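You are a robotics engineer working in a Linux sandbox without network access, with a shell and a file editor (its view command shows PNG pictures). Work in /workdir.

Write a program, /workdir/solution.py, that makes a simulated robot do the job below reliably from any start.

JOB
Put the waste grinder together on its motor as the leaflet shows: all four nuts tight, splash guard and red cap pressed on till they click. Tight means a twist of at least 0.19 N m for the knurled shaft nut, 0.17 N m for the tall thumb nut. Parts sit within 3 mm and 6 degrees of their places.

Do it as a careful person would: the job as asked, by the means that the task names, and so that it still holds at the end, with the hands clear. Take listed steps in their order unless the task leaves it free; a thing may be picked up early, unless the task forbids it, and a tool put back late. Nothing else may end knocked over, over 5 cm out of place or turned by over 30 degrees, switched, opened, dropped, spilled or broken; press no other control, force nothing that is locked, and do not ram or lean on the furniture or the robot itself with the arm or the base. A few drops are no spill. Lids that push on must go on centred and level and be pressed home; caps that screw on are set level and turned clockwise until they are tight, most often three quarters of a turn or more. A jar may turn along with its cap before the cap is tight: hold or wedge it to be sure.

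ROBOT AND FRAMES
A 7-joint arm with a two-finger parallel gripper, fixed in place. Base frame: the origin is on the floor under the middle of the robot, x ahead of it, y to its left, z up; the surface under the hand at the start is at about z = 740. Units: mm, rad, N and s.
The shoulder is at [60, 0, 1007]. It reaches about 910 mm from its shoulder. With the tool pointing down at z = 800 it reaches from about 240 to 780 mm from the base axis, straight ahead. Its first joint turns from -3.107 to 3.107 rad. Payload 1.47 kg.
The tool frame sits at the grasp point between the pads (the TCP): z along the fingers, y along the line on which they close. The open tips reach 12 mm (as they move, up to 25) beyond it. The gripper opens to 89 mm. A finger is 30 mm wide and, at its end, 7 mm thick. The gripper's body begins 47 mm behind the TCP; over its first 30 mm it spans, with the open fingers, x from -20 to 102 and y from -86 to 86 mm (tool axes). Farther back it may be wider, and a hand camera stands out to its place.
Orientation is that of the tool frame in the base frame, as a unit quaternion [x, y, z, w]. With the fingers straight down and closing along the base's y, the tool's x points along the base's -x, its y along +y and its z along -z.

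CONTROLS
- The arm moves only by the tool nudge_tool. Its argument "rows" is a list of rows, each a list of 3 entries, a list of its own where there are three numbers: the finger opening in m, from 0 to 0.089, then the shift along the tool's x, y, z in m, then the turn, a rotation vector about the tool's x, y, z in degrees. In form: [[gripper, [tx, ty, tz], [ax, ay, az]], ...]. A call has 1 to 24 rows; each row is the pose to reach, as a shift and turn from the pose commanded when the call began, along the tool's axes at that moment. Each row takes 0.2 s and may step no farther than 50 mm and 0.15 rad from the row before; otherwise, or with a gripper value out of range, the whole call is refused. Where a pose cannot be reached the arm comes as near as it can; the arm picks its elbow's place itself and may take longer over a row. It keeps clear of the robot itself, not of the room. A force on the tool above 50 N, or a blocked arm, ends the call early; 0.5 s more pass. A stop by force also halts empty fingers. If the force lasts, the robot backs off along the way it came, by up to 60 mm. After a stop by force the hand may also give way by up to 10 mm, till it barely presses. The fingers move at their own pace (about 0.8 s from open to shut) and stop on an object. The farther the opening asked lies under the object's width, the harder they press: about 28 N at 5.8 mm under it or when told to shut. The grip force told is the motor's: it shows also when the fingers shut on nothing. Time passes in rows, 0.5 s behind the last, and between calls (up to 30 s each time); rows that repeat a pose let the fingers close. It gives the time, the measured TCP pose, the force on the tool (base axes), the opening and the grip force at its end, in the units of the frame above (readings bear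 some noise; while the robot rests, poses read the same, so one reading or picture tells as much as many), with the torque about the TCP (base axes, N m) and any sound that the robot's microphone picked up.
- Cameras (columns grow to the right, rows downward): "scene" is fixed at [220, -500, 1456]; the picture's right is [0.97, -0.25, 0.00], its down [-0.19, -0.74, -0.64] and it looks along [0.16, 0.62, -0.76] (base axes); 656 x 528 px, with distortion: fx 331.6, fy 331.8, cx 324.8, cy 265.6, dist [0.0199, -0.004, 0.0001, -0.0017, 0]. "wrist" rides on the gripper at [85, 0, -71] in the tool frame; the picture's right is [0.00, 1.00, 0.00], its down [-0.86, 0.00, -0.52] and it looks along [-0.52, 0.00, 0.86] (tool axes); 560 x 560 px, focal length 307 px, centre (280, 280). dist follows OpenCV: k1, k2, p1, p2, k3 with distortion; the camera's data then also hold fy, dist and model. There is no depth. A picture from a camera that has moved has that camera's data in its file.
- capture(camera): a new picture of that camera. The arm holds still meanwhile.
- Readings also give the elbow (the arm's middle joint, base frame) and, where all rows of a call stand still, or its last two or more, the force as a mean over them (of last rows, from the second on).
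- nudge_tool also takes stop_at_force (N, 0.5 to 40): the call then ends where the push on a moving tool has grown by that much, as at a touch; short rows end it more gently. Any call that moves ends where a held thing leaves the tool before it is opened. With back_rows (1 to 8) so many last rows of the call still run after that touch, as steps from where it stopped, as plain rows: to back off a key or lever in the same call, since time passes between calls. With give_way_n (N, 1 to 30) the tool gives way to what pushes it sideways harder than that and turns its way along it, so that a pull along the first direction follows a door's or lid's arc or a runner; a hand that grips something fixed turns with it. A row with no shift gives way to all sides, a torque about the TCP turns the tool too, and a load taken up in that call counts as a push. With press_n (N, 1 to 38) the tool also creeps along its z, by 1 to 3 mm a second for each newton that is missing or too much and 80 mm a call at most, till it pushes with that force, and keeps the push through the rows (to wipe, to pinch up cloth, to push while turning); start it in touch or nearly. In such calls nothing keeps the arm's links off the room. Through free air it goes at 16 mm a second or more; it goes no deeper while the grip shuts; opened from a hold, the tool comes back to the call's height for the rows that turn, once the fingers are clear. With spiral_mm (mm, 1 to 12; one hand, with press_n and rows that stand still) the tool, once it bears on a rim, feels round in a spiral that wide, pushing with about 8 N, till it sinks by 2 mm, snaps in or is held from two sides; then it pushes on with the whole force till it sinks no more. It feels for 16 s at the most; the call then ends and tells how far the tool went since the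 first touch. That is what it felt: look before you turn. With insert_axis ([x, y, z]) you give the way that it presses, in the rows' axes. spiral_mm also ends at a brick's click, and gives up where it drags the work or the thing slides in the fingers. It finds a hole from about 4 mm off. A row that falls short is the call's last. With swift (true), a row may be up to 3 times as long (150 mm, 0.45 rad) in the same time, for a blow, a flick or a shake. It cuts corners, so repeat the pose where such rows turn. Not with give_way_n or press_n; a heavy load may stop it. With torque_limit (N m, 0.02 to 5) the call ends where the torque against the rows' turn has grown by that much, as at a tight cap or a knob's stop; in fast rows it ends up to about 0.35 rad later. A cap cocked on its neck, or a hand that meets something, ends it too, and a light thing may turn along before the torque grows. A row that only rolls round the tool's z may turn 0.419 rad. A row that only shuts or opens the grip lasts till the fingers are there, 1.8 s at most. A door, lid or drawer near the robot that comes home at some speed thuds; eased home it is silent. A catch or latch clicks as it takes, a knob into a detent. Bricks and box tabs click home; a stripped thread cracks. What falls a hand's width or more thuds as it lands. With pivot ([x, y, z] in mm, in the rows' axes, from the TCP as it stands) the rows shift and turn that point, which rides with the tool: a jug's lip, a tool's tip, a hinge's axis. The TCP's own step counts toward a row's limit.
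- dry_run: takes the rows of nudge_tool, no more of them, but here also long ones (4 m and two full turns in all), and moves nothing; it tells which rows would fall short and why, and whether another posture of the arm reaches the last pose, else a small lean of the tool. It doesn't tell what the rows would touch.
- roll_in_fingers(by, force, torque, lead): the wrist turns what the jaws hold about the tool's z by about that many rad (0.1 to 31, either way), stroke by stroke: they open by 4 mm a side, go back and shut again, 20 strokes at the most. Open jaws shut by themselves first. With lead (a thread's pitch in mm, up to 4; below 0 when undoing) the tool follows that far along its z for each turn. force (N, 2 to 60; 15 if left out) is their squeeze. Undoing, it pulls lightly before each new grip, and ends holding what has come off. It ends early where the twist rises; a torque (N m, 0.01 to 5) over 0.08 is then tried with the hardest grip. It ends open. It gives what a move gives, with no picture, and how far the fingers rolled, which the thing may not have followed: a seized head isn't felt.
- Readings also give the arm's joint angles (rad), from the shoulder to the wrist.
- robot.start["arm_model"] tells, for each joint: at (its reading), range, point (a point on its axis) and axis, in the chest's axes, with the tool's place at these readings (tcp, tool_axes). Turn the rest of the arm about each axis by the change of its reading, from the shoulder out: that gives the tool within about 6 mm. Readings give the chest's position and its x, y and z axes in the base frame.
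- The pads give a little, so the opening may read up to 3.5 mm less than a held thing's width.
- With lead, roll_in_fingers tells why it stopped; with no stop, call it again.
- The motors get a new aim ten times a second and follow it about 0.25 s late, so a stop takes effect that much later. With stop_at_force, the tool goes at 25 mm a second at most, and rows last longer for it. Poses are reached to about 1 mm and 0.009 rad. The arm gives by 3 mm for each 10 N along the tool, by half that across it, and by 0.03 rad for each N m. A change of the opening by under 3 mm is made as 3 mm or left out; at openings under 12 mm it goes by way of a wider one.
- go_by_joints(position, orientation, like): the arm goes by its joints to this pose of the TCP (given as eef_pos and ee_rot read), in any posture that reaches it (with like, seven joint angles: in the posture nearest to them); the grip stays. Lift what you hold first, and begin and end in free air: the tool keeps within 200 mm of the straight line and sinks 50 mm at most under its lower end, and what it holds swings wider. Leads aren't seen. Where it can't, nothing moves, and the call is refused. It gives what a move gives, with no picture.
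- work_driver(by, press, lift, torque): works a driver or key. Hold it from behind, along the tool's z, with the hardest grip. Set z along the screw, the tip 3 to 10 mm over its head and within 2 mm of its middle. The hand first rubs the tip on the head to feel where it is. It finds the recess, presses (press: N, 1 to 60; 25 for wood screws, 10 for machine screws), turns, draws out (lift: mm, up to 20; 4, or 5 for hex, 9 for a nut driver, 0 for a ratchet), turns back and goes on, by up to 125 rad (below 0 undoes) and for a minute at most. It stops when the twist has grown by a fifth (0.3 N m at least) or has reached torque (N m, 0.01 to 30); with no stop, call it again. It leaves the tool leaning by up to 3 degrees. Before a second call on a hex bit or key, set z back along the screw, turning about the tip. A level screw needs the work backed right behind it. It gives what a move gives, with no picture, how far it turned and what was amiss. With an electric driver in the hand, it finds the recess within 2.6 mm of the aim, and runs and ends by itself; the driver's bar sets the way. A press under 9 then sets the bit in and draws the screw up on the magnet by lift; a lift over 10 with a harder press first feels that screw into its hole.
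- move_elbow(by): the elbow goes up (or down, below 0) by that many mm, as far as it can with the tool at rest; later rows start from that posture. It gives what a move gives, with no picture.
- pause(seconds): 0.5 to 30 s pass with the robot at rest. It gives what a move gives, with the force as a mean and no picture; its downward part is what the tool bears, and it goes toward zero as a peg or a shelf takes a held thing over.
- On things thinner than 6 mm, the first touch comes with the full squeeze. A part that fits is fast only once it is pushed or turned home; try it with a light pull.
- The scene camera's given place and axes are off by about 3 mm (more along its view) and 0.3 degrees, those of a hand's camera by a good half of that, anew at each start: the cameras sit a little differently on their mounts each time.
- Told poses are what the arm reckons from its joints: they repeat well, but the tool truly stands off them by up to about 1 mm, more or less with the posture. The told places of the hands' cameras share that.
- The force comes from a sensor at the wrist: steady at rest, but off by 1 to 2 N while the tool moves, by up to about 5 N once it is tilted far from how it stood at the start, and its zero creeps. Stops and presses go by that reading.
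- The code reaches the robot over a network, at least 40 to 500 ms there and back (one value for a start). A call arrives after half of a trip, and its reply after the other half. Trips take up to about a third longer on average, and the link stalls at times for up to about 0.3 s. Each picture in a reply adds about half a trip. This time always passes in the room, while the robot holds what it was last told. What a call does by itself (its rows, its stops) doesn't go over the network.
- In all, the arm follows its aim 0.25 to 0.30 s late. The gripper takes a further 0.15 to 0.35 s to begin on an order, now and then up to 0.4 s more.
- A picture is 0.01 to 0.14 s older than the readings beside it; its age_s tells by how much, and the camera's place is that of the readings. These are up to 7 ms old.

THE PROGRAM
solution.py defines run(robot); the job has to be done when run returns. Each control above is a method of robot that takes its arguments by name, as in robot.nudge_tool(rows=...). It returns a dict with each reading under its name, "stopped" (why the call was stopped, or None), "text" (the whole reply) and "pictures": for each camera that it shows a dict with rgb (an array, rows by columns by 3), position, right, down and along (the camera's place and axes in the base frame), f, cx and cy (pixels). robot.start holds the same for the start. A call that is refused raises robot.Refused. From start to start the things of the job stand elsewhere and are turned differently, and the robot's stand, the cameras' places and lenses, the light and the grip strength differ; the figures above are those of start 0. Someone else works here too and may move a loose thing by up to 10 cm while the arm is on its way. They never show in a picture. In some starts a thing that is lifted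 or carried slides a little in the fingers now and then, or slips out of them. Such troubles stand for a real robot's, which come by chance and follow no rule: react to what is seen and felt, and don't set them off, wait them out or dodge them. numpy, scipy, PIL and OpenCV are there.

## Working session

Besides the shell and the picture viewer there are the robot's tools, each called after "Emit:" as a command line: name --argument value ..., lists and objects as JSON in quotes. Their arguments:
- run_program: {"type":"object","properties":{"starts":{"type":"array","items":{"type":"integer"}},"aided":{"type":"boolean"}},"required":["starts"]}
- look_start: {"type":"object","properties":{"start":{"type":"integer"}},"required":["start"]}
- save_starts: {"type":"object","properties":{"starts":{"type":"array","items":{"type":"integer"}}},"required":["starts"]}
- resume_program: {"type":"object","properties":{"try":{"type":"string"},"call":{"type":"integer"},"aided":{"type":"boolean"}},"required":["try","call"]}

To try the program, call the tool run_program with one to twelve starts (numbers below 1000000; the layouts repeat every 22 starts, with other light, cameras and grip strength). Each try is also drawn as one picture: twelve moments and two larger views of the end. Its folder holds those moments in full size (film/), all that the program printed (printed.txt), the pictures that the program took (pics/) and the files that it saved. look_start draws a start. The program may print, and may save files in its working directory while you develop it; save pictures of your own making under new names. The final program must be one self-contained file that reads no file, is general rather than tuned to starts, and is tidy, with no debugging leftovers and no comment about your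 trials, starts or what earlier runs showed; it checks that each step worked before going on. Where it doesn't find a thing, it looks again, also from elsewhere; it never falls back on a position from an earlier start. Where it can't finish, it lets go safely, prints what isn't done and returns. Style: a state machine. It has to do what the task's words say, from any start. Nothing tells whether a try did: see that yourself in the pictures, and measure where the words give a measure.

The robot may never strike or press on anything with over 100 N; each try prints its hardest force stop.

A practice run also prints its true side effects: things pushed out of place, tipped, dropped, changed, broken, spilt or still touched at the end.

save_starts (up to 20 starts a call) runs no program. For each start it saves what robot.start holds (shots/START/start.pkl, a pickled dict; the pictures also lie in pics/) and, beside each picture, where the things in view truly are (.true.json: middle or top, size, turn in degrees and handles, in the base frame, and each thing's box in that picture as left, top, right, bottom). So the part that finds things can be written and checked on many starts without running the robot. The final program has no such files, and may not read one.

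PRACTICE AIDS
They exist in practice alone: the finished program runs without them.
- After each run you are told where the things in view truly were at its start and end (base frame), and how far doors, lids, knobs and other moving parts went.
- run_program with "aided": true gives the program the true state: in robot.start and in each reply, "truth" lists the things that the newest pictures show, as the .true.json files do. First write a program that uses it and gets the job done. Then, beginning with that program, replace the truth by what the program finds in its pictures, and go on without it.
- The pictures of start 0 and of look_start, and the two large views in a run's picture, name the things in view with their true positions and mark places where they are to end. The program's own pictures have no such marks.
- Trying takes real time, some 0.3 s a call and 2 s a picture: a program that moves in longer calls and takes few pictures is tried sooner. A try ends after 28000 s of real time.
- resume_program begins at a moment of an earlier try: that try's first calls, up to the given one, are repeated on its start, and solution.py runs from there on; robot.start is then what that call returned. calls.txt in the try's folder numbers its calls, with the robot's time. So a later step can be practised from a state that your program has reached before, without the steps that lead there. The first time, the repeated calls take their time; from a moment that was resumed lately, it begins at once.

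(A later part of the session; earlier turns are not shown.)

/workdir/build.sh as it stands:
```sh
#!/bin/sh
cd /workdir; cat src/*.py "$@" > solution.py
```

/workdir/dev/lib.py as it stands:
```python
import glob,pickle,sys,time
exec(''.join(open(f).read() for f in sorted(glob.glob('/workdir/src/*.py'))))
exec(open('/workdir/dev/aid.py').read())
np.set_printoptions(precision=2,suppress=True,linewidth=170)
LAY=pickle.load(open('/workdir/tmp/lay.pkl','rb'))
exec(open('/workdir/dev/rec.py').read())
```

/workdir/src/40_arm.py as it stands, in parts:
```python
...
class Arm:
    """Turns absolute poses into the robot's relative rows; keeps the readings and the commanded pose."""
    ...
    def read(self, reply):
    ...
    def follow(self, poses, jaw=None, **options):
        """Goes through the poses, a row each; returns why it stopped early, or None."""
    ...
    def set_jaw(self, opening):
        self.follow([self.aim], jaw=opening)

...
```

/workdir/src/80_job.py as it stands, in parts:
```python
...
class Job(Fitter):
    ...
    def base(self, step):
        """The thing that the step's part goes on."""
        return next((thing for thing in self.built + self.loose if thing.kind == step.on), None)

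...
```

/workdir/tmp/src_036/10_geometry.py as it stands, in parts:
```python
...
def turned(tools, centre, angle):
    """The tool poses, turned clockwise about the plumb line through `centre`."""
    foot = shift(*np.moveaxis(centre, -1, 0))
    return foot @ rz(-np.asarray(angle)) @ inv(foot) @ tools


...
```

View /workdir/runs/040_start152/film.png

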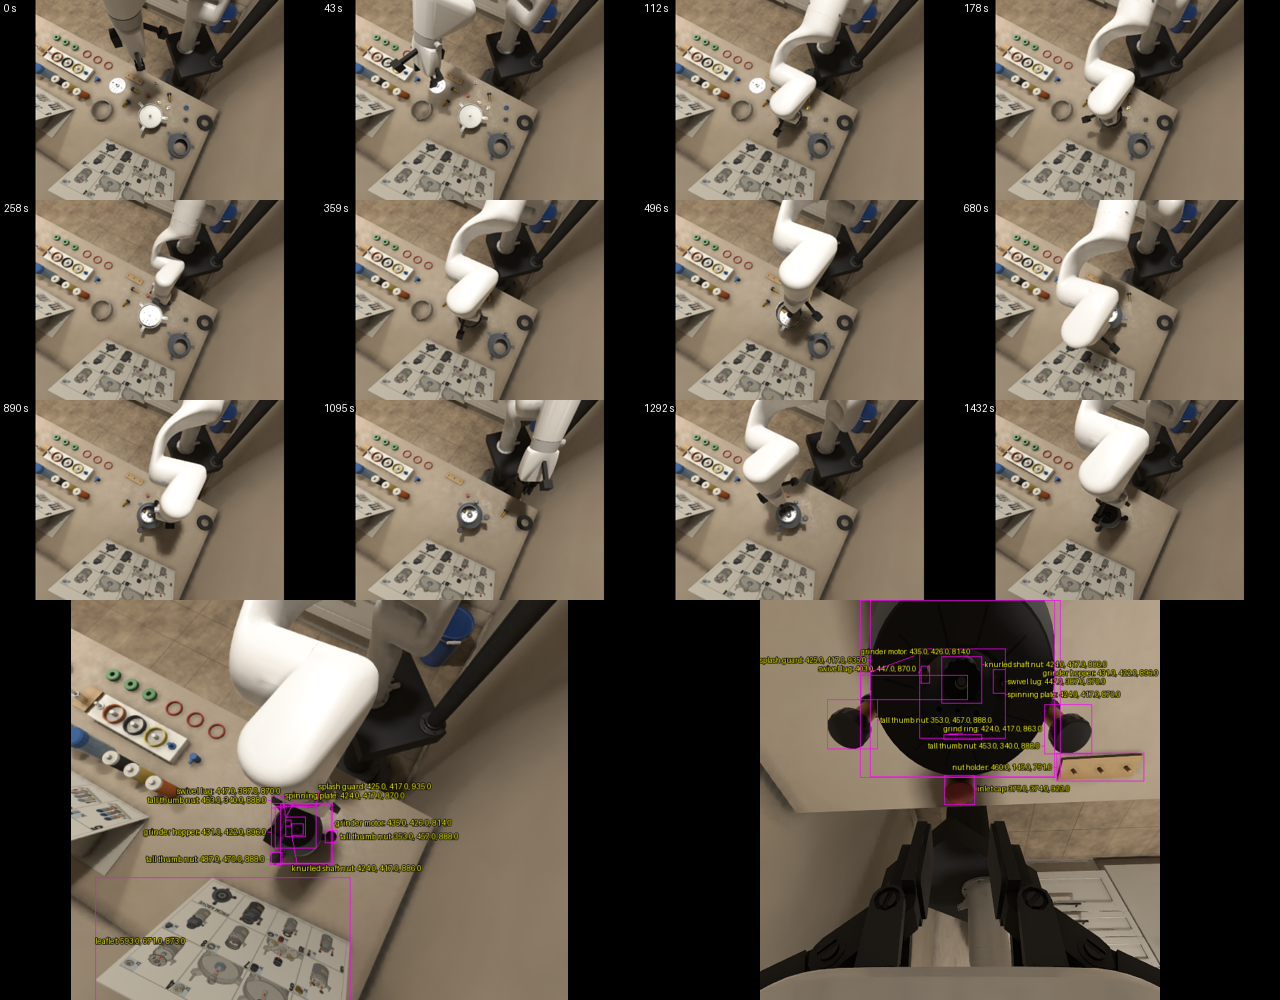

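```bash
cd /workdir && cat dev/x6.py; sed -n 1,60p runs/040_start152/log.txt | cut -c1-170; cat src/50*.py | sed -n 1,90p
```

```text
# ---- dev: how tight is the nut as it was left?
def run(robot):
    arm=Arm(robot); arm.jaw=35; base=arm.pose; centre=base[:3,3]; L=open('log.txt','w')
    def yaw():
        T=robot.capture(camera='wrist').get('truth') or []
        n=[t for t in T if 'nut' in t['name'] and 'holder' not in t['name']]
        n=min(n,key=lambda t:np.hypot(*(np.array(t['centre'][:2])-centre[:2]))) if n else {}
        return n.get('yaw'),[t['yaw'] for t in T if 'plate' in t['name'] or 'motor' in t['name']]
    def go(a,**o): return arm.follow([turned(base,centre,a)],**o)
    def note(*a): print(*a,file=L,flush=True)
    note('left',yaw()); arm.set_jaw(0); note('shut',arm.moment[2],yaw())
    for k,a in enumerate(np.arange(1,21)*-0.025):
        go(a); note('ccw %.0f'%math.degrees(a),arm.moment[2],*(yaw() if k%2 else ()))
    for k,a in enumerate(-0.5+np.arange(1,55)*0.03):
        go(a); note('cw %.0f'%math.degrees(a),arm.moment[2],*(yaw() if k%3==2 else ()))
    for limit in (0.2,0.3,0.4):
        arm.set_jaw(35); arm.follow([turned(base,centre,b) for b in np.linspace(a,0,6)]); arm.set_jaw(0); y=yaw()
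        s=arm.follow([turned(base,centre,b) for b in np.linspace(0,1,21)[1:]],torque_limit=limit); a=-heading_of(arm.pose@inv(base))
        note('limit',limit,'%.0f'%math.degrees(a),str(s)[:50],arm.moment[2],y,yaw())
    arm.set_jaw(35); note('end',yaw())
BEGIN 23:48:43
   1 find_motor 0.55 [419.3 419.1 740.   -0.    0.   45. ] [-0.5 -1.2 -1.  -0.7  0.1  0.1]   (8s)
     motor 0.62 fits 1 [ 0.  0. -0.] 1s
  16 survey   hop63 pla69 rin51 gua63 hol62 thu62 thu62 thu62 sea79 cap71 sha70 spa65 lug68 lug66 lack []  (36s)
  34 plan     == seal -> motor cost 5.3 lean 0 j7 -0.1   
  34 approach 0.72/96 off 2.6  top thu39  
  39 grip     open 28.1 sq 4.8  
  48 align     | base 0.58/588 [ 0.1 -0.   0. ]   
  50 seat     n1 over 2.0 dxy [-0.1  0.5] F [0.6 0.  0.8]  
  53 check    0.68/74 [-0.4 -0.3  0. ]   
  54 plan     == spacer -> motor cost 5.7 lean -8 j7 0.1   
  54 approach 0.67/80 off 3.2  top thu21 lug38  
  60 grip     open 21.6 sq 27.7  
  68 align     | base 0.59/649 [0.3 0.1 0. ]   
  70 seat     n1 over 0.0 dxy [0.2 0.4] F [0.8 0.  0.6]  
  73 check    0.77/61 [-0.2  0.3 -0. ]   
  74 plan     == plate -> motor cost 4.8 lean 0 j7 0.4   
  74 approach 0.67/321 off 0.0  top thu26  
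  80 grip     open 25.2 sq 28.1  
  89 align     | base 0.52/386 [ 0.1 -0.3 -0. ]   
  91 seat     n1 over 0.1 dxy [ 0.1 -0.5] F [ 0.3 -0.1 -2.3]  
  94 check    0.69/309 [-0.1 -0.7  0.2]   
  95 plan     == lug -> plate cost 10.4 lean -7 j7 -2.6   
  95 approach 0.67/78 off 1.6  top   
 101 grip     open 15.8 sq 28.1  
 110 align     | base 0.61/337 [-0.3 -0.4  0. ]   
 112 seat     n1 over -0.4 dxy [ 0.  -1.2] F [0.  0.2 1.1]  
 115 check    0.79/65 [ 0.  -1.1 -3.3]   
 116 plan     == lug -> plate cost 15.1 lean 0 j7 -1.4   
 116 approach 0.67/70 off 1.1  top thu24  
 122 grip     open 15.8 sq 28.3  
 125 swivel    
 128 check    0.67/70 [ 0.5 -1.5 -1.2]   
 129 plan     == lug -> table cost -0.1 lean -6 j7 -3.0 h3  (7s)
 129 approach 0.68/84 off 1.6  top thu38 lug39  
 135 grip     open 25.2 sq 27.9  
 143 align     
 144 seat     n1 over 0.3 dxy [-0.1  0.8] F [-0.1  0.1  2.4]  
 147 check    0.68/84 [-0.2  1.3 -3.4]   
 148 plan     == lug -> plate cost 8.5 lean 0 j7 1.1   
 148 approach 0.73/97 off 0.7  top thu24 lug25  
 154 grip     open 15.8 sq 28.4  
 164 align     | base 0.62/166 [-0.1  0.2 -2.1]   
 166 seat     n1 over -0.4 dxy [-0.2  1.1] F [0.6 0.6 1.3]  
 169 check    0.70/69 [ 0.2  1.4 -1.4]   
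 170 plan     == shaft nut -> motor cost 4.7 lean 0 j7 -0.3   
 170 approach 0.82/80 off 2.7  top   
 176 grip     open 25.6 sq 27.9  
 185 align     | base 0.66/442 [ 0.1 -0.1  0. ]   
 187 seat     n1 over -0.2 dxy [0. 0.] F [1.1 0.9 0.3]  
      > 245 stopped in row 5: the torque grew by the amount asked; 
     tighten 1.00 turns 6.11 range -1.4 1.4 Mz [-0.01 -0.01  0.04  0.11  0.13  0.15  0.09  0.19  0.14  0.13  0.08  0.17  0.19  0.15  0.23  0.29] F [ 0.1 -0.4  0.8] maxF 5
 265 plan     == ring -> motor cost 5.7 lean 0 j7 -0.3   
 265 approach 0.35/272 off 0.5  top rin35  
 271 grip     open 4.7 sq 26.3  
 281 align     | base 0.59/414 [ 0.1 -0.  -0.1]   
 283 seat     n1 over 0.1 dxy [ 0.5 -0. ] F [ 1.   0.2 -1.8]  
 286 check    0.63/206 [0.1 1.  0. ]   
 287 plan     == hopper -> motor cost 2.3 lean 0 j7 0.1   
 287 approach 0.62/846 off 0.1  top   


# ---------------------------------------------------------------- planning grips

@dataclass
class Hold:
    """How a kind is gripped: the pads meet it at `level`, `aside` from its axis, and reach `bite` lower.

    The fingers come down `gap` wider than its `width`, rolled by `roll` round its axis, plumb or on a `slant`,
    and go to the opening `shut`. It stays true in them if they lean by `lean` at most; it may be `play` narrower.
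    """
    width: float
    level: float
    bite: float
    gap: float = 16.0
    aside: float = 0.0
    shut: float = 0.0
    roll: float = 0.0
    slant: bool = False
    lean: float = 1.0
    play: float = 4.0
    cost: float = 0.0


HOLDS = {
    "seal": Hold(29, 5.5, 3.5, shut=25.5), "spacer": Hold(22, 6, 4), "plate": Hold(26, 11.5, 5, 12),
    "lug": Hold(16, 6.5, 4.5, 14), "shaft nut": Hold(25.6, 10, 6), "ring": Hold(5, 39, 13, 17, 54.5, lean=0.15),
    "hopper": Hold(79, 75, 6.5, 10), "thumb nut": Hold(25, 48, 5), "guard": Hold(29, 9, 6, 14, 30.5),
    "cap": Hold(22, 12, 6.5),
}
LYING_HOLDS = [Hold(25, 46.8, 9.5)] + [Hold(25, 46.8, 5, 11, roll=roll) for roll in (0, 0.26, -0.26)]
NUT_BY_SHANK = Hold(14, 24, 4.5, cost=4)
NUT_BY_ENDS = Hold(53.6, 26.8, 7, 12, cost=6)
LUG_BY_ENDS = Hold(24.6, 6.5, 4.5, 14, 4.3, cost=3)
LUG_ANYHOW = Hold(26, 6.5, 4.5, 16, play=14, cost=10)
GUARD_PRESS = Hold(70, 14.7, 0.01, 0)
LEANS = np.radians([0, 8, -8, 16, -16, 23, -23, 30, -30, 38])
ALL_LEANS = np.radians(np.arange(-46, 61, 2))
TURNING_LEANS = np.radians([28, -28, 36, -36, 44, -44, 52, 60])
RISES = np.array([0, 8, 17, 27, 40, 55, 75, 100, 125, 150, 175, 200, 230])
RELEASE_GAP = 10.0
COSTLY = 32.0


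def ways_to_hold(thing, thorough):
    """Each hold for the thing, with the headings, side steps and leans at which it applies."""
    hold, along, across = HOLDS[thing.kind], thing.heading + circle(2), thing.heading + TURN / 4
    leans = ALL_LEANS if thorough else LEANS[np.abs(LEANS) < hold.lean]
    if thing.overturned:
        tube = thing.solids[0]
        height = (thing.pose @ shift(z=tube.high / 2))[2, 3] - TABLE
        hold = replace(hold, width=min(hold.width, 2 * tube.radius), level=tube.high / 2, bite=min(7, height - 1.2))
        headings = circle(12) if thing.inverted and thing.kind in ROUND else along
        return [(hold, headings, [0], each) for each in (TURNING_LEANS, leans)]
    if thing.lying:
        ways = [(hold, along, [0], leans) for hold in LYING_HOLDS]
        return ways + [(NUT_BY_SHANK, along, [0], leans), (NUT_BY_ENDS, across + circle(2), [0], leans)] * thorough
    if thing.kind == "lug":
        ways = [(hold, along, [0], leans), (LUG_BY_ENDS, [across], [-LUG_BY_ENDS.aside], leans),
                (LUG_BY_ENDS, [across + math.pi], [LUG_BY_ENDS.aside], leans)]
        return ways + [(LUG_ANYHOW, circle(36), [-3, 0, 3], leans)] * thorough
    if thorough:
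        return [(replace(hold, gap=10, slant=slant, cost=3 * slant), circle(180), {hold.aside, -hold.aside}, leans)
                for slant in (False, True)]
    return [(hold, thing.heading + circle(24), {hold.aside, -hold.aside}, leans)]


def grips(thing, hold, headings, asides, leans):
    """Tool poses that take the thing, upright or leaning on a corner of the pads."""
    heading, lean, aside = (each.ravel() for each in np.meshgrid(headings, leans, list(asides)))
    slope, side = np.tan(np.abs(lean)) + 1e-9, np.where(lean < 0, -1, 1)
    behind = (np.minimum(30 * np.cos(lean), hold.bite / slope) - hold.bite * slope) / 2
    corner = shift(*(thing.pose @ shift(z=hold.level))[:3, 3]) @ rz(heading) @ shift(-side * behind, aside, -hold.bite)
    tools = corner @ facing(0, lean) @ shift(15 * side, 0, -tip_reach(hold.width))
    return thing.pose @ rz(hold.roll) @ inv(thing.pose) @ tools


def distrust(tools, mishaps):
    """The cost of being like the tool poses at which something went wrong."""
    cost = np.zeros(tools.shape[:-2])
    for mishap in mishaps:
        step = inv(mishap) @ tools
        near = np.linalg.norm(step[..., :3, 3], axis=-1) < 30
        cost += 6 * near * step[..., 1, 1] ** 20 * (1 + step[..., 2, 2] ** 60)
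    return cost


def effort(tools, opening, obstacles, straight, sweep=0.0, slant=False):
    """The cost of coming down to each tool pose: infinite where the arm can't, more where it leans or is cramped.
```

```bash
cd /workdir && sed -n 244,254p runs/040_start152/calls.txt | cut -c1-220; cat src/40*.py
```

```text
244 447.8 s nudge_tool
245 449.4 s nudge_tool
246 450.8 s nudge_tool
247 452.3 s nudge_tool
248 453.8 s nudge_tool
249 454.6 s nudge_tool
250 455.5 s nudge_tool
251 456.5 s nudge_tool
252 457.3 s nudge_tool
253 458.2 s nudge_tool
254 459.1 s nudge_tool


# ---------------------------------------------------------------- the arm's shape and reach

SHOULDER = np.array([60.0, 0.0, 1007.0])
UPPER_ARM, FOREARM, HAND = (52.5, 0.0, 293.0), (-77.5, 0.0, 342.5), (-76.0, 0.0, 246.8)
JOINT_LIMITS = np.array([[-3.0, -1.95, -3.0, 0.0, -2.9, -1.6, -3.15], [3.0, 2.0, 3.0, 3.1, 2.9, 3.05, 3.15]])
JOINT_STRIDES = np.array([0.05, 0.055, 0.1, 0.07, 0.1, 0.1, 0.13])
STRETCH, FAR = 645.0, 40.0
COLUMN, MAST = Tube(100, 0, 1090, 0, SHOULDER[0]), Tube(50, 0, 1600, 0, -107, 167)


def outward(point):
    return math.atan2(point[1] - SHOULDER[1], point[0] - SHOULDER[0])


def chain(joints):
    """Elbow, wrist and tool poses for joint angles."""
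    q = np.moveaxis(joints, -1, 0)
    elbow = shift(*SHOULDER) @ rz(q[0]) @ ry(q[1]) @ rz(q[2]) @ shift(*UPPER_ARM)
    wrist = elbow @ ry(q[3]) @ shift(*FOREARM)
    return elbow, wrist, wrist @ rz(q[4]) @ ry(q[5]) @ shift(*HAND) @ rz(q[6] + math.pi)


def posture(tools):
    """Elbow-up joint angles for tool poses, the wrist's place from the shoulder, and whether they work."""
    upper, fore = np.linalg.norm(UPPER_ARM), np.linalg.norm(FOREARM)
    upper_skew, fore_skew = math.atan2(UPPER_ARM[0], UPPER_ARM[2]), math.atan2(FOREARM[0], FOREARM[2])
    target, axis = tools[..., :3, 3] - SHOULDER, tools[..., :3, 2]
    inward = -target * [1, 1, 0]
    side = unit(inward - axis * (inward * axis).sum(-1, keepdims=True))
    for _ in range(14):
        wrist = target - HAND[2] * axis - HAND[0] * side
        q1 = np.arctan2(wrist[..., 1], wrist[..., 0])
        bend = np.arccos(np.clip(((wrist ** 2).sum(-1) - upper ** 2 - fore ** 2) / (2 * upper * fore), -1, 1))
        q2 = (np.arctan2(np.hypot(wrist[..., 0], wrist[..., 1]), wrist[..., 2]) - upper_skew
              - np.arctan2(fore * np.sin(bend), upper + fore * np.cos(bend)))
        q4 = bend + upper_skew - fore_skew
        forearm = rz(q1) @ ry(q2 + q4)
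        rest = np.swapaxes(forearm[..., :3, :3], -1, -2) @ tools[..., :3, :3]
        q5 = np.arctan2(rest[..., 1, 2], rest[..., 0, 2])
        q6 = np.arccos(np.clip(rest[..., 2, 2], -1, 1))
        side = unit(side + (forearm @ rz(q5) @ ry(q6))[..., :3, 0])
    q7 = np.arctan2(-rest[..., 2, 1], rest[..., 2, 0])
    joints = np.stack([q1, q2, 0 * q1, q4, q5, q6, q7], -1)
    good = np.all((joints > JOINT_LIMITS[0]) & (joints < JOINT_LIMITS[1]), -1) & (q6 > 0.3) & (np.abs(q5) < 1.9)
    good &= np.linalg.norm(wrist, axis=-1) < STRETCH + 0.5
    good &= np.linalg.norm(chain(joints)[2][..., :3, 3] - tools[..., :3, 3], axis=-1) < 2
    return joints, wrist, good


def drawn_in(tools):
    """The poses, shifted toward the shoulder as far as they are out of reach."""
    tools = np.array(tools)
    for _ in range(2):
        wrist = posture(tools)[1]
        spare = np.hypot(wrist[..., 0], wrist[..., 1]) - np.sqrt(np.maximum(STRETCH ** 2 - wrist[..., 2] ** 2, 0))
        tools[..., :3, 3] -= unit(wrist * [1, 1, 0]) * np.maximum(spare, 0)[..., None]
    return tools


def raised(tools, heights, slant=False):
    """Poses within reach at heights over tool poses.

    With `slant` they first back off along the fingers, and then swing that way round the shoulder.
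    """
    back = np.minimum(1.5 * np.asarray(heights), 22) * slant
    tools = shift(z=heights + back * tools[..., 2, 2]) @ tools @ shift(z=-back)
    side = np.sign(np.cross(tools[..., :3, 3] - SHOULDER, tools[..., :3, 2])[..., 2])
    return drawn_in(turned(tools, SHOULDER, slant * side * np.clip(np.subtract(heights, 12), 0, 40) / 700))


def hand_balls(opening):
    """Balls (x, y, z, radius) that stand for the fingers, the gripper and its camera, in the tool frame."""
    tip, balls = tip_reach(opening), []
    for side in (1, -1):
        for back in (0, 4, 9, 16, 25, 35, 46):
            faces = opening / 2 + np.array([0, 7 + 0.43 * back])
            balls += [(x, side * y, tip - back, 0) for x in (-15, -7.5, 0, 7.5, 15) for y in faces]
        for length, skew in ((53, -0.3), (53, -0.05), (49, 0.2), (48, 0.45), (32, 0.45)):
            angle = knuckle_angle(opening) + skew
            y, z = 35 + length * math.sin(angle), length * math.cos(angle) - 91
            balls += [(x, side * y, z, 11) for x in (-9, 0, 9)]
        balls += [(x, side * 33, z, 24) for x, z in ((0, -68), (-6, -90), (6, -90), (-14, -118), (14, -118))]
        balls += [(-44, side * 12, z, 20) for z in (-108, -130)] + [(-56, side * y, -100, 10) for y in (8, 22)]
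    balls += [(0, 0, -68, 24), (0, 0, -95, 32), (91, 0, -81, 25), (66, 0, -96, 14), (44, 0, -108, 14)]
    balls += [(0, 0, z, 47) for z in (-150, -180, -210, -245)]
    return np.array(balls, float)


def lowest(tools, balls):
    return (apply(tools, balls[:, :3])[..., 2] - balls[:, 3]).min(-1)


def clearances(tools, joints, balls, obstacles):
    """For each pose, the room that the hand and the forearm leave to the table, the robot and each obstacle."""
    elbow, wrist, _ = chain(joints)
    ends = [elbow[..., :3, 3], wrist[..., :3, 3], tools[..., :3, 3] - HAND[2] * tools[..., :3, 2]]
    links = np.stack([a + (b - a) * t for a, b in zip(ends, ends[1:]) for t in (0, 0.25, 0.5, 0.75)], -2)
    hand = apply(tools, balls[:, :3])
    points = np.concatenate([links, hand], -2)
    radii = np.broadcast_to(np.r_[[72.0] * 4, [58.0] * 4, balls[:, 3]], points.shape[:-1])
    rooms = [(points[..., 2] - TABLE - radii).min(-1), (COLUMN.distance(hand) - balls[:, 3]).min(-1),
             (MAST.distance(points) - radii)[..., 3:].min(-1)]
    for thing in obstacles:
        middle, size = thing.bounds
        near = ((points - middle) ** 2).sum(-1) < (radii + size + FAR) ** 2
        gaps = np.full(near.shape, FAR)
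        gaps[near] = thing.distance(points[near]) - radii[near]
        rooms.append(gaps.min(-1))
    return np.stack(rooms, -1)


# ---------------------------------------------------------------- the arm's controls

def line(start, end, stride=45.0, swing=0.14):
    """Evenly spaced poses on the straight way from `start` (left out) to `end`."""
    step = untwist(inv(start) @ end)
    count = max(1, math.ceil(np.linalg.norm(step[:3]) / stride), math.ceil(np.linalg.norm(step[3:]) / swing))
    return [start @ twist(step * k / count) for k in range(1, count + 1)]


class Arm:
    """Turns absolute poses into the robot's relative rows; keeps the readings and the commanded pose."""

    def __init__(self, robot):
        self.robot = robot
        self.jaw = 89.0
        self.mount = np.eye(4)
        self.clicks = 0
        self.read(robot.start)
        self.aim = self.pose

    def read(self, reply):
        self.pose = shift(*reply["eef_pos"])
        self.pose[:3, :3] = Rotation.from_quat(reply["ee_rot"]).as_matrix()
        self.force, self.moment = np.array(reply["contact_force"]), np.array(reply["moment"])
        self.opening, self.joints = reply["opening"], np.array(reply["joint angles"])
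        self.squeeze, self.stopped = reply["grasp_force"], reply["stopped"]
        heard = str(reply.get("heard"))
        self.clicks += ("snap" in heard or "click" in heard) - ("pop" in heard)

    def follow(self, poses, jaw=None, **options):
        """Goes through the poses, a row each; returns why it stopped early, or None."""
        self.jaw = self.jaw if jaw is None else float(np.clip(jaw, 0, 89))
        for first in range(0, len(poses), 20):
            batch = poses[first:first + 20]
            steps = [untwist(inv(self.aim) @ pose) for pose in batch]
            rows = [[self.jaw / 1000, (s[:3] / 1000).tolist(), np.degrees(s[3:]).tolist()] for s in steps]
            self.read(self.robot.nudge_tool(rows=rows, **options))
            self.aim = self.pose if self.stopped or "press_n" in options else batch[-1]
            if self.stopped:
                break
        return self.stopped

    def move(self, pose, stride=45.0, **options):
        return self.follow(line(self.aim, pose, stride), **options)

    def rise(self, height, **options):
        return self.move(shift(z=height) @ self.aim, **options)

    def set_jaw(self, opening):
        self.follow([self.aim], jaw=opening)

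    def trace(self, marks, **options):
        """Goes in straight lines from mark to mark."""
        return self.follow([pose for a, b in zip([self.aim, *marks], marks) for pose in line(a, b)], **options)

    def swing(self, pose, gently=False):
        """Goes by the joints to a pose in the elbow-up posture; by rows if `gently`, or if the robot finds no way."""
        joints, turn = posture(pose)[0], Rotation.from_matrix(pose[:3, :3])
        if gently:
            self.glide(pose, joints)
        if not gently or not self.stopped and np.abs(self.joints - joints).max() > 0.3:
            try:
                self.read(self.robot.go_by_joints(
                    position=pose[:3, 3].tolist(), orientation=turn.as_quat().tolist(), like=joints.tolist()))
            except self.robot.Refused:
                self.glide(pose, joints)
        self.aim = self.pose if self.stopped else pose
        if self.stopped:
            raise Trouble(f"stopped on the way: {self.stopped}")

    def glide(self, pose, joints):
        """Goes slowly to a pose, on the way that the joints would take."""
        start = posture(self.aim)[0]
        start[6] = self.joints[6] + wrap(start[6] - self.joints[6])
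        count = 1 + int(np.linalg.norm((joints - start) / JOINT_STRIDES))
        marks = [*chain(np.linspace(start, joints, count + 1)[1:])[2][:-1], pose]
        for first in range(0, count, 16):
            if self.trace(marks[first:first + 16]) or self.raise_elbow():
                break

    def raise_elbow(self):
        """Rows let the elbow wander off to a side, where the forearm could meet things."""
        if abs(self.joints[2] * math.sin(self.joints[1])) > 0.15:
            self.read(self.robot.move_elbow(by=300))
        return self.stopped

    def picture(self):
        view = View(self.robot.capture(camera="wrist")["pictures"]["wrist"], self.opening)
        view.correct(self.mount)
        return view
```

```bash
cd /workdir && cat > dev/x7.py <<'E'

# ---- dev: what turns while the shaft nut is tightened?
def run(robot):
    arm=Arm(robot); arm.jaw=0; base=arm.pose; centre=base[:3,3]; L=open('log.txt','w')
    def yaw():
        T=robot.capture(camera='wrist').get('truth') or []
        return [(t['name'][:8],t['yaw'],t['centre'][2]) for t in T if any(k in t['name'] for k in('plate','motor','lug','knurled'))]
    def go(a,**o): return arm.follow([turned(base,centre,a)],**o)
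    def note(*a): print(*a,file=L,flush=True)
    note('shut',arm.moment[2],arm.opening,yaw())
    for k,a in enumerate(np.arange(1,25)*0.05):
        go(a); note('cw %.0f'%math.degrees(a),arm.moment[2],arm.opening,*yaw())
    arm.set_jaw(35); note('end',yaw())
E
./build.sh dev/x7.py
```

```text
(no output)
```

Emit:
resume_program --try "040_start152" --call 248 --aided true

```text
start 152: the program ran to its end; ended at 481 s after 51 calls; force stops 0; side effects: none; picture: runs/041_start152/film.png
truly, at the start (base frame, mm): shaft seal middle [197.0, 417.0, 744.0], turned -123.0 degrees; shaft spacer middle [336.0, 209.0, 745.0], turned 9.0 degrees; spinning plate middle [576.0, 160.0, 748.0], turned -48.0 degrees; swivel lug middle [307.0, 389.0, 746.0], turned 36.0 degrees; swivel lug middle [348.0, 340.0, 746.0], turned -46.0 degrees; grind ring middle [685.0, 299.0, 760.0], turned -35.0 degrees; grinder hopper middle [314.0, 611.0, 781.0], turned -45.0 degrees; knurled shaft nut middle [224.0, 486.0, 748.0], turned 10.0 degrees; tall thumb nut middle [278.0, 327.0, 751.0], turned 161.0 degrees; tall thumb nut middle [546.0, 293.0, 751.0], turned -52.0 degrees; tall thumb nut middle [473.0, 227.0, 751.0], turned 170.0 degrees; splash guard middle [122.0, 531.0, 748.0], turned 102.0 degrees; inlet cap middle [406.0, 280.0, 749.0], turned 96.0 degrees; grinder motor middle [430.0, 430.0, 814.0], turned -45.0 degrees; nut holder middle [462.0, 144.0, 751.0], turned -45.0 degrees; inlet elbow middle [690.0, 96.0, 755.0], turned -45.0 degrees
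truly, at the end (base frame, mm): spinning plate middle [419.0, 420.0, 870.0], turned -53.0 degrees; swivel lug middle [397.0, 450.0, 870.0], turned 127.0 degrees; swivel lug middle [442.0, 390.0, 870.0], turned -55.0 degrees; grind ring middle [685.0, 299.0, 760.0], turned -35.0 degrees; grinder hopper middle [314.0, 611.0, 781.0], turned -45.0 degrees; knurled shaft nut middle [419.0, 419.0, 886.0], turned 35.0 degrees; tall thumb nut middle [278.0, 327.0, 751.0], turned 161.0 degrees; tall thumb nut middle [546.0, 293.0, 751.0], turned -52.0 degrees; tall thumb nut middle [473.0, 227.0, 751.0], turned 170.0 degrees; splash guard middle [122.0, 531.0, 748.0], turned 102.0 degrees; inlet cap middle [406.0, 280.0, 749.0], turned 96.0 degrees; grinder motor middle [430.0, 430.0, 814.0], turned -45.0 degrees; leaflet middle [593.0, 671.0, 873.0], turned -39.0 degrees; nut holder middle [462.0, 144.0, 751.0], turned -45.0 degrees; resin cartridge middle [769.0, 182.0, 795.0], turned -45.0 degrees; inlet elbow middle [690.0, 96.0, 755.0], turned -45.0 degrees
```

```bash
cd /workdir && cat runs/041_start152/log.txt | cut -c1-200
```

```text
shut -0.01 25.9 [('spinning', -43.0, 870.0), ('swivel l', 137.0, 870.0), ('swivel l', -45.0, 870.0), ('knurled ', 65.0, 886.0), ('grinder ', -45.0, 814.0)]
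cw 3 0.05 25.9 ('spinning', -44.0, 870.0) ('swivel l', 137.0, 870.0) ('swivel l', -45.0, 870.0) ('knurled ', 63.0, 886.0) ('grinder ', -45.0, 814.0)
cw 6 0.08 25.9 ('spinning', -44.0, 870.0) ('swivel l', 136.0, 870.0) ('swivel l', -46.0, 870.0) ('knurled ', 60.0, 886.0) ('grinder ', -45.0, 814.0)
cw 9 0.08 25.9 ('spinning', -44.0, 870.0) ('swivel l', 136.0, 870.0) ('swivel l', -46.0, 870.0) ('knurled ', 57.0, 886.0) ('grinder ', -45.0, 814.0)
cw 11 0.13 25.9 ('spinning', -45.0, 870.0) ('swivel l', 135.0, 870.0) ('swivel l', -46.0, 870.0) ('knurled ', 54.0, 886.0) ('grinder ', -45.0, 814.0)
cw 14 0.18 25.9 ('spinning', -45.0, 870.0) ('swivel l', 135.0, 870.0) ('swivel l', -47.0, 870.0) ('knurled ', 51.0, 886.0) ('grinder ', -45.0, 814.0)
cw 17 0.14 25.9 ('spinning', -46.0, 870.0) ('swivel l', 134.0, 870.0) ('swivel l', -47.0, 870.0) ('knurled ', 49.0, 886.0) ('grinder ', -45.0, 814.0)
cw 20 0.13 25.6 ('spinning', -46.0, 870.0) ('swivel l', 134.0, 870.0) ('swivel l', -48.0, 870.0) ('knurled ', 49.0, 886.0) ('grinder ', -45.0, 814.0)
cw 23 0.14 25.6 ('spinning', -47.0, 870.0) ('swivel l', 134.0, 870.0) ('swivel l', -48.0, 870.0) ('knurled ', 48.0, 886.0) ('grinder ', -45.0, 814.0)
cw 26 0.09 25.6 ('spinning', -47.0, 870.0) ('swivel l', 133.0, 870.0) ('swivel l', -48.0, 870.0) ('knurled ', 48.0, 886.0) ('grinder ', -45.0, 814.0)
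cw 29 0.16 25.2 ('spinning', -47.0, 870.0) ('swivel l', 133.0, 870.0) ('swivel l', -49.0, 870.0) ('knurled ', 47.0, 886.0) ('grinder ', -45.0, 814.0)
cw 32 0.17 25.2 ('spinning', -48.0, 870.0) ('swivel l', 133.0, 870.0) ('swivel l', -49.0, 870.0) ('knurled ', 46.0, 886.0) ('grinder ', -45.0, 814.0)
cw 34 0.23 25.2 ('spinning', -48.0, 870.0) ('swivel l', 132.0, 870.0) ('swivel l', -50.0, 870.0) ('knurled ', 44.0, 886.0) ('grinder ', -45.0, 814.0)
cw 37 0.32 25.2 ('spinning', -49.0, 870.0) ('swivel l', 131.0, 870.0) ('swivel l', -51.0, 870.0) ('knurled ', 42.0, 886.0) ('grinder ', -45.0, 814.0)
cw 40 0.34 25.2 ('spinning', -50.0, 870.0) ('swivel l', 131.0, 870.0) ('swivel l', -51.0, 870.0) ('knurled ', 40.0, 886.0) ('grinder ', -45.0, 814.0)
cw 43 0.29 25.2 ('spinning', -50.0, 870.0) ('swivel l', 130.0, 870.0) ('swivel l', -52.0, 870.0) ('knurled ', 39.0, 886.0) ('grinder ', -45.0, 814.0)
cw 46 0.32 25.6 ('spinning', -51.0, 870.0) ('swivel l', 130.0, 870.0) ('swivel l', -52.0, 870.0) ('knurled ', 38.0, 886.0) ('grinder ', -45.0, 814.0)
cw 49 0.28 25.6 ('spinning', -51.0, 870.0) ('swivel l', 129.0, 870.0) ('swivel l', -53.0, 870.0) ('knurled ', 37.0, 886.0) ('grinder ', -45.0, 814.0)
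cw 52 0.31 25.9 ('spinning', -52.0, 870.0) ('swivel l', 129.0, 870.0) ('swivel l', -53.0, 870.0) ('knurled ', 37.0, 886.0) ('grinder ', -45.0, 814.0)
cw 54 0.32 25.9 ('spinning', -52.0, 870.0) ('swivel l', 128.0, 870.0) ('swivel l', -54.0, 870.0) ('knurled ', 36.0, 886.0) ('grinder ', -45.0, 814.0)
cw 57 0.28 25.9 ('spinning', -52.0, 870.0) ('swivel l', 128.0, 870.0) ('swivel l', -54.0, 870.0) ('knurled ', 36.0, 886.0) ('grinder ', -45.0, 814.0)
cw 60 0.23 25.9 ('spinning', -53.0, 870.0) ('swivel l', 128.0, 870.0) ('swivel l', -54.0, 870.0) ('knurled ', 35.0, 886.0) ('grinder ', -45.0, 814.0)
cw 63 0.19 25.9 ('spinning', -53.0, 870.0) ('swivel l', 127.0, 870.0) ('swivel l', -55.0, 870.0) ('knurled ', 35.0, 886.0) ('grinder ', -45.0, 814.0)
cw 66 0.15 25.6 ('spinning', -53.0, 870.0) ('swivel l', 127.0, 870.0) ('swivel l', -55.0, 870.0) ('knurled ', 35.0, 886.0) ('grinder ', -45.0, 814.0)
cw 69 0.1 25.6 ('spinning', -53.0, 870.0) ('swivel l', 127.0, 870.0) ('swivel l', -55.0, 870.0) ('knurled ', 35.0, 886.0) ('grinder ', -45.0, 814.0)
end [('spinning', -53.0, 870.0), ('swivel l', 127.0, 870.0), ('swivel l', -55.0, 870.0), ('knurled ', 35.0, 886.0), ('grinder ', -45.0, 814.0)]
```

```bash
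cd /workdir && cat > dev/x7.py <<'E'

# ---- dev: what turns while the shaft nut is tightened?
def run(robot):
    arm=Arm(robot); arm.jaw=0; base=arm.pose; centre=base[:3,3]; L=open('log.txt','w')
    def yaw():
        T=robot.capture(camera='wrist').get('truth') or []
        return [(t['name'][:8],t['yaw']) for t in T if any(k in t['name'] for k in('plate','motor','lug','knurled'))]
    def go(a,**o): return arm.follow([turned(base,centre,a)],**o)
    def note(*a): print(*a,file=L,flush=True)
    note('shut',arm.moment[2],arm.opening,yaw())
    robot.pause(seconds=15); note('paused',yaw())
    for k,a in enumerate(np.arange(1,8)*0.1):
        go(a); note('cw %.0f'%math.degrees(a),arm.moment[2],arm.opening)
    note(yaw())
    arm.read(robot.pause(seconds=15)); note('paused',arm.moment[2],yaw())
    arm.set_jaw(35); note('open',yaw())
    robot.pause(seconds=15); note('paused',yaw())
E
./build.sh dev/x7.py; grep -h -A0 "check.*yaw" runs/03[1345]_*/log.txt | head -0; for d in runs/03[1345]_*; do awk '/== plate -> motor/{p=1} p&&/check/{printf "%s %s %s %s | ",$4,$5,$6,$NF; p=0} /== lug -> plate/{q=1} q&&/align/{printf "%s ",$NF; q=0}' $d/log.txt; echo; done | head -50
```

```text
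[ 0.3 -0.7 yaw-0.1 | yaw-0.6 yaw-0.1 yaw-0.3 yaw-0.1 
[-0.2 -0.4 -0.1] yaw-0.3 | yaw-0.3 yaw0.3 yaw-0.6 align yaw-0.1 yaw-0.4 
[-0.5 -1. 0.2] yaw-0.2 | yaw0.2 yaw0.1 yaw-0.5 
[ 0.5 0.2 yaw-0.2 | yaw-0.4 yaw0.2 
[-0.6 -1. 0. yaw-0.0 | yaw0.0 yaw0.2 yaw0.1 
[ 0.1 -0.5 yaw-0.3 | yaw0.1 yaw-0.9 yaw-0.7 
[ 1.1 -0.3 yaw0.1 | yaw0.3 yaw-0.5 
[-0.3 -0.8 -0.2] yaw-0.3 | yaw-0.5 yaw-0.2 
[ 0.2 -0.6 yaw-0.1 | yaw0.2 yaw0.1 
[-0.4 -0.9 0.2] yaw-0.3 | yaw-0.3 yaw0.1 
[ 0.2 -0.8 yaw-0.0 | yaw-0.0 yaw0.1 
[ 0. -0.6 yaw-0.3 | yaw-0.0 yaw0.0 
[ 0.5 -0.9 yaw0.0 | yaw-0.1 align yaw0.2 
[-0.1 -0.8 -0.5] yaw-0.0 | yaw-0.2 yaw0.5 yaw-0.1 
[-0.6 -0.6 0.2] yaw0.1 | yaw0.2 yaw0.5 
[-0.3 -0.6 -0.1] yaw-0.2 | yaw-0.5 yaw-0.3 
[-0.3 -0.5 -0.1] yaw-0.1 | yaw-0.3 yaw-0.1 
[-0. -0.4 -0.4] yaw0.7 | yaw0.2 yaw-0.3 
[ 0.2 -0.4 yaw-0.1 | yaw0.1 yaw0.3 
[-0.5 -1. -0.1] yaw0.1 | yaw-0.1 yaw0.4 
[-0.6 -1. 0.1] yaw-0.3 | yaw-0.4 yaw-0.2 
[ 0.6 -0. yaw-0.3 | yaw-0.5 yaw0.0 
[ 0. -0.6 yaw0.9 | yaw0.7 yaw0.4 
[-0.2 -0.4 -0.2] yaw-0.1 | yaw-0.3 yaw-0.3 






[ 0. -0.7 yaw0.0 | yaw-0.1 yaw-0.1 
[ 0.2 -0.4 yaw-0.3 | yaw-0.4 yaw0.0 
[1. 0.9 0.5] yaw0.1 | yaw0.4 yaw0.5 
[-0.1 -0.5 0.1] yaw-0.1 | yaw-0.4 yaw0.2 yaw0.3 
[ 0.5 -0.6 yaw-0.3 | yaw0.1 yaw-0.5 
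[-0. -0.1 -0.2] yaw-0.1 | yaw0.5 yaw0.3 yaw0.1 
[-0.1 -0.9 0.2] yaw-0.4 | yaw-0.5 yaw-0.7 
[-0.6 0. 0.2] yaw-0.3 | yaw-0.1 yaw0.1 
[ 0.2 -0.7 yaw-0.9 | yaw0.0 yaw0.4 
[ 0.4 -0.6 yaw-1.3 | yaw-0.1 yaw-0.7 
[ 0.3 -0.8 yaw-0.1 | yaw-0.2 yaw-0.5 
[-0.6 -0.4 0.5] yaw-0.0 | yaw0.3 yaw-0.1 
```

Emit:
resume_program --try "040_start152" --call 248 --aided true

```text
start 152: the program ran to its end; ended at 509 s after 17 calls; force stops 0; side effects: none; picture: runs/042_start152/film.png
truly, at the start (base frame, mm): shaft seal middle [197.0, 417.0, 744.0], turned -123.0 degrees; shaft spacer middle [336.0, 209.0, 745.0], turned 9.0 degrees; spinning plate middle [576.0, 160.0, 748.0], turned -48.0 degrees; swivel lug middle [307.0, 389.0, 746.0], turned 36.0 degrees; swivel lug middle [348.0, 340.0, 746.0], turned -46.0 degrees; grind ring middle [685.0, 299.0, 760.0], turned -35.0 degrees; grinder hopper middle [314.0, 611.0, 781.0], turned -45.0 degrees; knurled shaft nut middle [224.0, 486.0, 748.0], turned 10.0 degrees; tall thumb nut middle [278.0, 327.0, 751.0], turned 161.0 degrees; tall thumb nut middle [546.0, 293.0, 751.0], turned -52.0 degrees; tall thumb nut middle [473.0, 227.0, 751.0], turned 170.0 degrees; splash guard middle [122.0, 531.0, 748.0], turned 102.0 degrees; inlet cap middle [406.0, 280.0, 749.0], turned 96.0 degrees; grinder motor middle [430.0, 430.0, 814.0], turned -45.0 degrees; nut holder middle [462.0, 144.0, 751.0], turned -45.0 degrees; inlet elbow middle [690.0, 96.0, 755.0], turned -45.0 degrees
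truly, at the end (base frame, mm): spinning plate middle [419.0, 420.0, 870.0], turned -47.0 degrees; swivel lug middle [394.0, 447.0, 870.0], turned 133.0 degrees; swivel lug middle [445.0, 392.0, 870.0], turned -49.0 degrees; grind ring middle [685.0, 299.0, 760.0], turned -35.0 degrees; grinder hopper middle [314.0, 611.0, 781.0], turned -45.0 degrees; knurled shaft nut middle [419.0, 419.0, 886.0], turned 40.0 degrees; tall thumb nut middle [278.0, 327.0, 751.0], turned 161.0 degrees; tall thumb nut middle [546.0, 293.0, 751.0], turned -52.0 degrees; tall thumb nut middle [473.0, 227.0, 751.0], turned 170.0 degrees; splash guard middle [122.0, 531.0, 748.0], turned 102.0 degrees; inlet cap middle [406.0, 280.0, 749.0], turned 96.0 degrees; grinder motor middle [430.0, 430.0, 814.0], turned -45.0 degrees; leaflet middle [593.0, 671.0, 873.0], turned -39.0 degrees; nut holder middle [462.0, 144.0, 751.0], turned -45.0 degrees; resin cartridge middle [769.0, 182.0, 795.0], turned -45.0 degrees; inlet elbow middle [690.0, 96.0, 755.0], turned -45.0 degrees
```

```bash
cd /workdir && cat runs/042_start152/log.txt | cut -c1-200
```

```text
shut -0.01 25.9 [('spinning', -43.0), ('swivel l', 137.0), ('swivel l', -45.0), ('knurled ', 65.0), ('grinder ', -45.0)]
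paused [('spinning', -43.0), ('swivel l', 137.0), ('swivel l', -45.0), ('knurled ', 65.0), ('grinder ', -45.0)]
cw 6 0.07 25.9
cw 11 0.16 25.9
cw 17 0.18 25.9
cw 23 0.13 25.6
cw 29 0.24 25.2
cw 34 0.33 25.2
cw 40 0.34 25.2
[('spinning', -47.0), ('swivel l', 134.0), ('knurled ', 40.0), ('grinder ', -45.0)]
paused 0.08 [('spinning', -47.0), ('swivel l', 133.0), ('knurled ', 40.0), ('grinder ', -45.0)]
open [('spinning', -47.0), ('swivel l', 133.0), ('swivel l', -49.0), ('knurled ', 40.0), ('grinder ', -45.0)]
paused [('spinning', -47.0), ('swivel l', 133.0), ('swivel l', -49.0), ('knurled ', 40.0), ('grinder ', -45.0)]
```

```bash
cd /workdir && for d in runs/03[67]_* runs/040_*; do awk '/== /{q=0} /== lug -> plate/{q=1} q&&/swivel/{printf "S"} q&&/ check/{gsub(/\]/,"");n=NF; printf "%s ",$n}' $d/log.txt; echo -n "| "; done; echo; for d in runs/03[1345]_*; do awk '/== /{q=0} /== lug -> plate/{q=1} q&&/ check/{ s=$0; sub(/\] *ERR.*/,"",s); n=split(s,a," "); printf "%s/%s ",a[n],$NF}' $d/log.txt; done | sed 's/yaw//g'; echo; sed -n '/^LEAFLET/,/^]/p;/^class Step/,/^$/p' src/50*.py; grep -n "STAND_UP =" -A3 src/50*.py
```

```text
-3.1 -1.8 | 1.4 -0.4 | 0.4 -2.8 | 0.8 -1.2 | 2.6 -0.3 | -2.1 3.9 S-0.2 | 1.2 -2.2 | 0.2 10. S0.2 | 0.8 -2.4 | 0.1 -0.4 | 1.6 1.4 | 0.7 -1.5 | -0.2 -1.2 | 0.3 0.4 | 2.4 -7.8 S0.4 | 1.2 -0.6 | -0.1 0.5 | -2.3 0.3 | -3.5 S-0.8 0.7 | 3.5 S-2.2 -0.1 | -0.4 -0.4 | -8.1 S3.1 S1.5 1.3 | 0.1 -0.2 | -0. 2.5 | -0.4 -0.8 | 1. 2.6 | 0.1 0.2 | -0.7 -0.8 | 0.6 0.3 | 2.7 S0.6 -3.3 S0.2 | 1.2 -5. S-0.7 | 0.4 2.4 | -3.3 S-1.2 -1.4 | -1.5 4.8 S-0.9 | 4.7 S2.2 -5.2 S0.7 | -1.2 -1.7 | 
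4.9/-6.6 -2./0.9 5.4/-6.3 -3.6/1.9 -6.4/6.7 -0.2/0.3 -6.8/6.4 -6.2/6.9 0.2/-0.4 -2.7/0.2 4.6/-4.9 1.2/-0.5 -1.1/0.6 3.5/-3.8 -9./9.0 -2.7/1.2 2.3/-0.9 -0.5/0.1 -8.4/8.1 2.1/-1.7 -0.3/1.3 0.2/-0.5 1.3/0.5 0.1/-1.2 2.7/-1.8 -0.6/-0.9 1.7/-2.3 -0.5/-0.9 -2./2.0 -0.7/1.1 2.6/-2.0 3.6/-5.0 -0./-0.1 0.4/0.2 1./-0.2 -4.4/3.5 2./-2.1 1./-0.8 -1.2/0.5 2.1/-1.5 0.3/0.7 1.5/-1.3 -0.7/-1.1 -1.2/0.2 0.4/-1.3 -1.2/2.1 -0.3/-0.7 1.1/-1.1 0.8/0.4 -3.4/6.6 0.8/-1.2 1.2/-1.5 0.3/-1.0 1.3/-0.3 0./0.4 -1.6/1.7 -1.1/0.7 0.1/-0.1 1./-0.1 -0.2/0.6 0.5/-2.0 -0.6/1.4 -0.6/-0.5 4.2/-3.4 1.1/-0.8 -1.2/1.3 1./-1.9 -2.1/0.5 3.1/8.5 5.4/-25.7 6.3/-20.9 0./-0.5 -2.5/2.3 -1.7/0.9 -0.7/-0.9 -1./2.0 -0.8/1.4 -1.7/-0.1 -0.7/1.3 2./-1.2 4.8/-5.5 -1.3/-0.7 -0.1/0.9 
class Step:
    """A kind's seats in the frame of what it goes `on`; it comes down plumb from `drop` mm above them.

LEAFLET = [
    Step("seal", "motor", shift(z=FLOOR) @ ANY_TURN, 55),
    Step("spacer", "motor", shift(z=112) @ ANY_TURN, 45),
    Step("plate", "motor", shift(z=122) @ rz(TURN / 4 + PLATE_LEAD + circle(2)), 35),
    *[Step("lug", "plate", rz([side]) @ shift(PIN_CIRCLE, 0, 3), 22) for side in circle(2)],
    Step("shaft nut", "motor", shift(z=138) @ ANY_TURN, 22, 7.5, twist=0.19),
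    Step("ring", "motor", shift(z=FLOOR) @ ANY_TURN, 55),
    Step("hopper", "motor", shift(z=[RIM]), 48),
    *[Step("thumb nut", "motor", shift(x, y, 120) @ ANY_TURN, 27, 7.5, twist=0.17) for x, y in STUDS],
    Step("guard", "hopper", shift(z=72.6) @ ANY_TURN, 20, 1.0, clicks=True),
    Step("cap", "hopper", shift(-INLET_CIRCLE, 0, 58.7) @ ANY_TURN, 22, 1.3, clicks=True),
]
149:STAND_UP = Step("thumb nut", "holder", (PEGS[:, None] @ ANY_TURN).reshape(-1, 4, 4), 24)
150-
151-
152-@dataclass
```

```bash
cd /workdir && grep -n "PLATE_LEAD" src/*; for s in 145 153 150 154; do echo "== $s"; grep -n -B4 -A7 "TROUBLE.*\(met some\|not in the f\)" runs/040_start$s/log.txt | cut -c1-190; done
```

```text
src/50_plan.py:136:PLATE_LEAD = 0.05  # The shaft nut takes the plate along a little as it gets tight.
src/50_plan.py:140:    Step("plate", "motor", shift(z=122) @ rz(TURN / 4 + PLATE_LEAD + circle(2)), 35),
== 145
3-     motor 0.62 fits 1 [ 0. -0.  0.] 1s
4-  16 survey   hop67 pla67 rin51 gua69 hol58 thu68L thu65 thu64 sea75 cap61 sha71 spa72 lug67 lug64 lack []  (43s)
5-  34 plan     == thumb nut -> table cost 0.2 lean -6 j7 -0.8   (12s)
6-  34 approach 0.67/243 off 4.5  top   
7:  39 grip     TROUBLE Trouble('the fingers met something by the thumb nut') open 40.9 sq 0.2 F [-0.5  0.1  1.1]
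8-  41 recover   
9-     motor 0.62 fits 1 [ 0. -0.  0.] 1s
10-  41 survey   hop67 pla67 rin51 gua69 hol58 thu65 thu64 sea75 cap61 sha71 spa72 lug67 lug64 thu61 lack []  (11s)
11-  60 plan     == seal -> motor cost 6.1 lean 0 j7 2.0   
12-  60 approach 0.68/96 off 1.6  top   
13-  65 grip     open 27.6 sq 8.5  
14-  72 align     | base 0.57/580 [0.3 0.1 0. ]   
--
59- 298 check    0.64/826 [ 1.  -0.3 -0.2]   
60- 299 plan     == thumb nut -> holder cost 7.7 lean 23 j7 -2.4   (7s)
61- 299 size_up  0.71/223 [ 0. -0.  0.]   
62- 303 approach 0.27/198 off 4.5  top thu35 thu31 thu33 thu24 thu27 thu24 thu15 thu16  
63: 309 grip     TROUBLE Trouble('the fingers met something by the thumb nut') open 41.5 sq 0.9 F [ 1.  -1.5  1.1]
64- 311 recover   
65-     motor 0.58 fits 1 [ 0. -0.  0.] 1s
66- 311 survey   gua69 hol58 thu65 thu64 cap61 thu61 lack []  
67- 330 plan     == thumb nut -> holder cost 8.6 lean 0 j7 -2.8   (7s)
68- 330 size_up  0.66/205 [ 0.  0. -0.]   
69- 334 approach 0.61/199 off 1.8  top thu37  
70- 340 grip     open 24.8 sq 28.1  
== 153
31- 137 seat     n1 over -1.3 dxy [ 0.3 -1.1] F [-0.8 -0.4  4.3]  
32- 140 check    0.70/59 [-0.1 -1.6 -1.5]   
33- 141 plan     == lug -> table cost 1.2 lean -2 j7 -2.9 h3  (6s)
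34- 141 approach 0.62/85 off 0.5  top lug36  
35: 147 grip     TROUBLE Trouble('the fingers met something by the lug') open 38.7 sq 0.0 F [ 0.3 -0.2  0.6]
36- 149 recover   
37-     motor 0.57 fits 1 [-0. -0. -0.] 1s
38- 149 survey   hop62 rin46 gua59 hol58 thu56 thu56 thu56 cap64 sha68 lug65 lack []  (5s)
39- 168 plan     == lug -> table cost 5.6 lean -8 j7 2.1 h10  (6s)
40- 168 approach 0.58/86 off 1.2  top thu34 lug35  
41- 173 grip     open 15.6 sq 27.7  
42- 180 align     
== 150
9-  50 seat     n1 over -0.2 dxy [-0.   0.1] F [ 0.3 -0.3  0.8]  
10-  53 check    0.70/74 [ 0.1 -0.3  0. ]   
11-  54 plan     == spacer -> motor cost 10.2 lean -23 j7 1.8   
12-  54 approach 0.68/78 off 2.0  top   
13:  60 grip     TROUBLE Trouble('the spacer is not in the fingers') open 0.0 sq 20.6 F [ 0.4 -0.5 -0.3]
14-  63 recover   
15-     motor 0.66 fits 1 [-0.  0. -0.] 1s
16-  64 survey   hop61 pla73 rin75 gua60 hol73 thu68 thu64 thu59 cap71 sha78 lug61 lug58 spa77 lack []  (8s)
17-  84 plan     == spacer -> motor cost 5.7 lean -8 j7 0.5   
18-  84 approach 0.69/80 off 2.4  top   
19-  89 grip     open 22.1 sq 27.8  
20-  98 align     | base 0.60/610 [0.3 0.1 0.1]   
== 154
22-  95 seat     n1 over 0.0 dxy [-0.2  0.1] F [-0.4 -0.5 -2.3]  
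23-  98 check    0.73/300 [-0.6 -0.5  0. ]   
24-  99 plan     == lug -> plate cost 8.4 lean 0 j7 -0.1   
25-  99 approach 0.74/86 off 2.5  top thu37  
26: 105 grip     TROUBLE Trouble('the lug is not in the fingers') open 0.0 sq 22.5 F [-0.2 -0.5  0. ]
27- 108 recover   
28-     motor 0.69 fits 1 [-0.  0. -0.] 1s
29- 109 survey   hop74 rin61 gua73 hol75 thu73 thu72 thu71 cap76 sha79 lug76 lug79 lack []  (9s)
30- 128 plan     == lug -> plate cost 8.4 lean 0 j7 -0.1   
31- 128 approach 0.70/86 off 0.8  top thu36  
32- 134 grip     open 16.0 sq 27.7  
33- 143 align     | base 0.62/179 [ 0.7  0.1 -0.4]   
```

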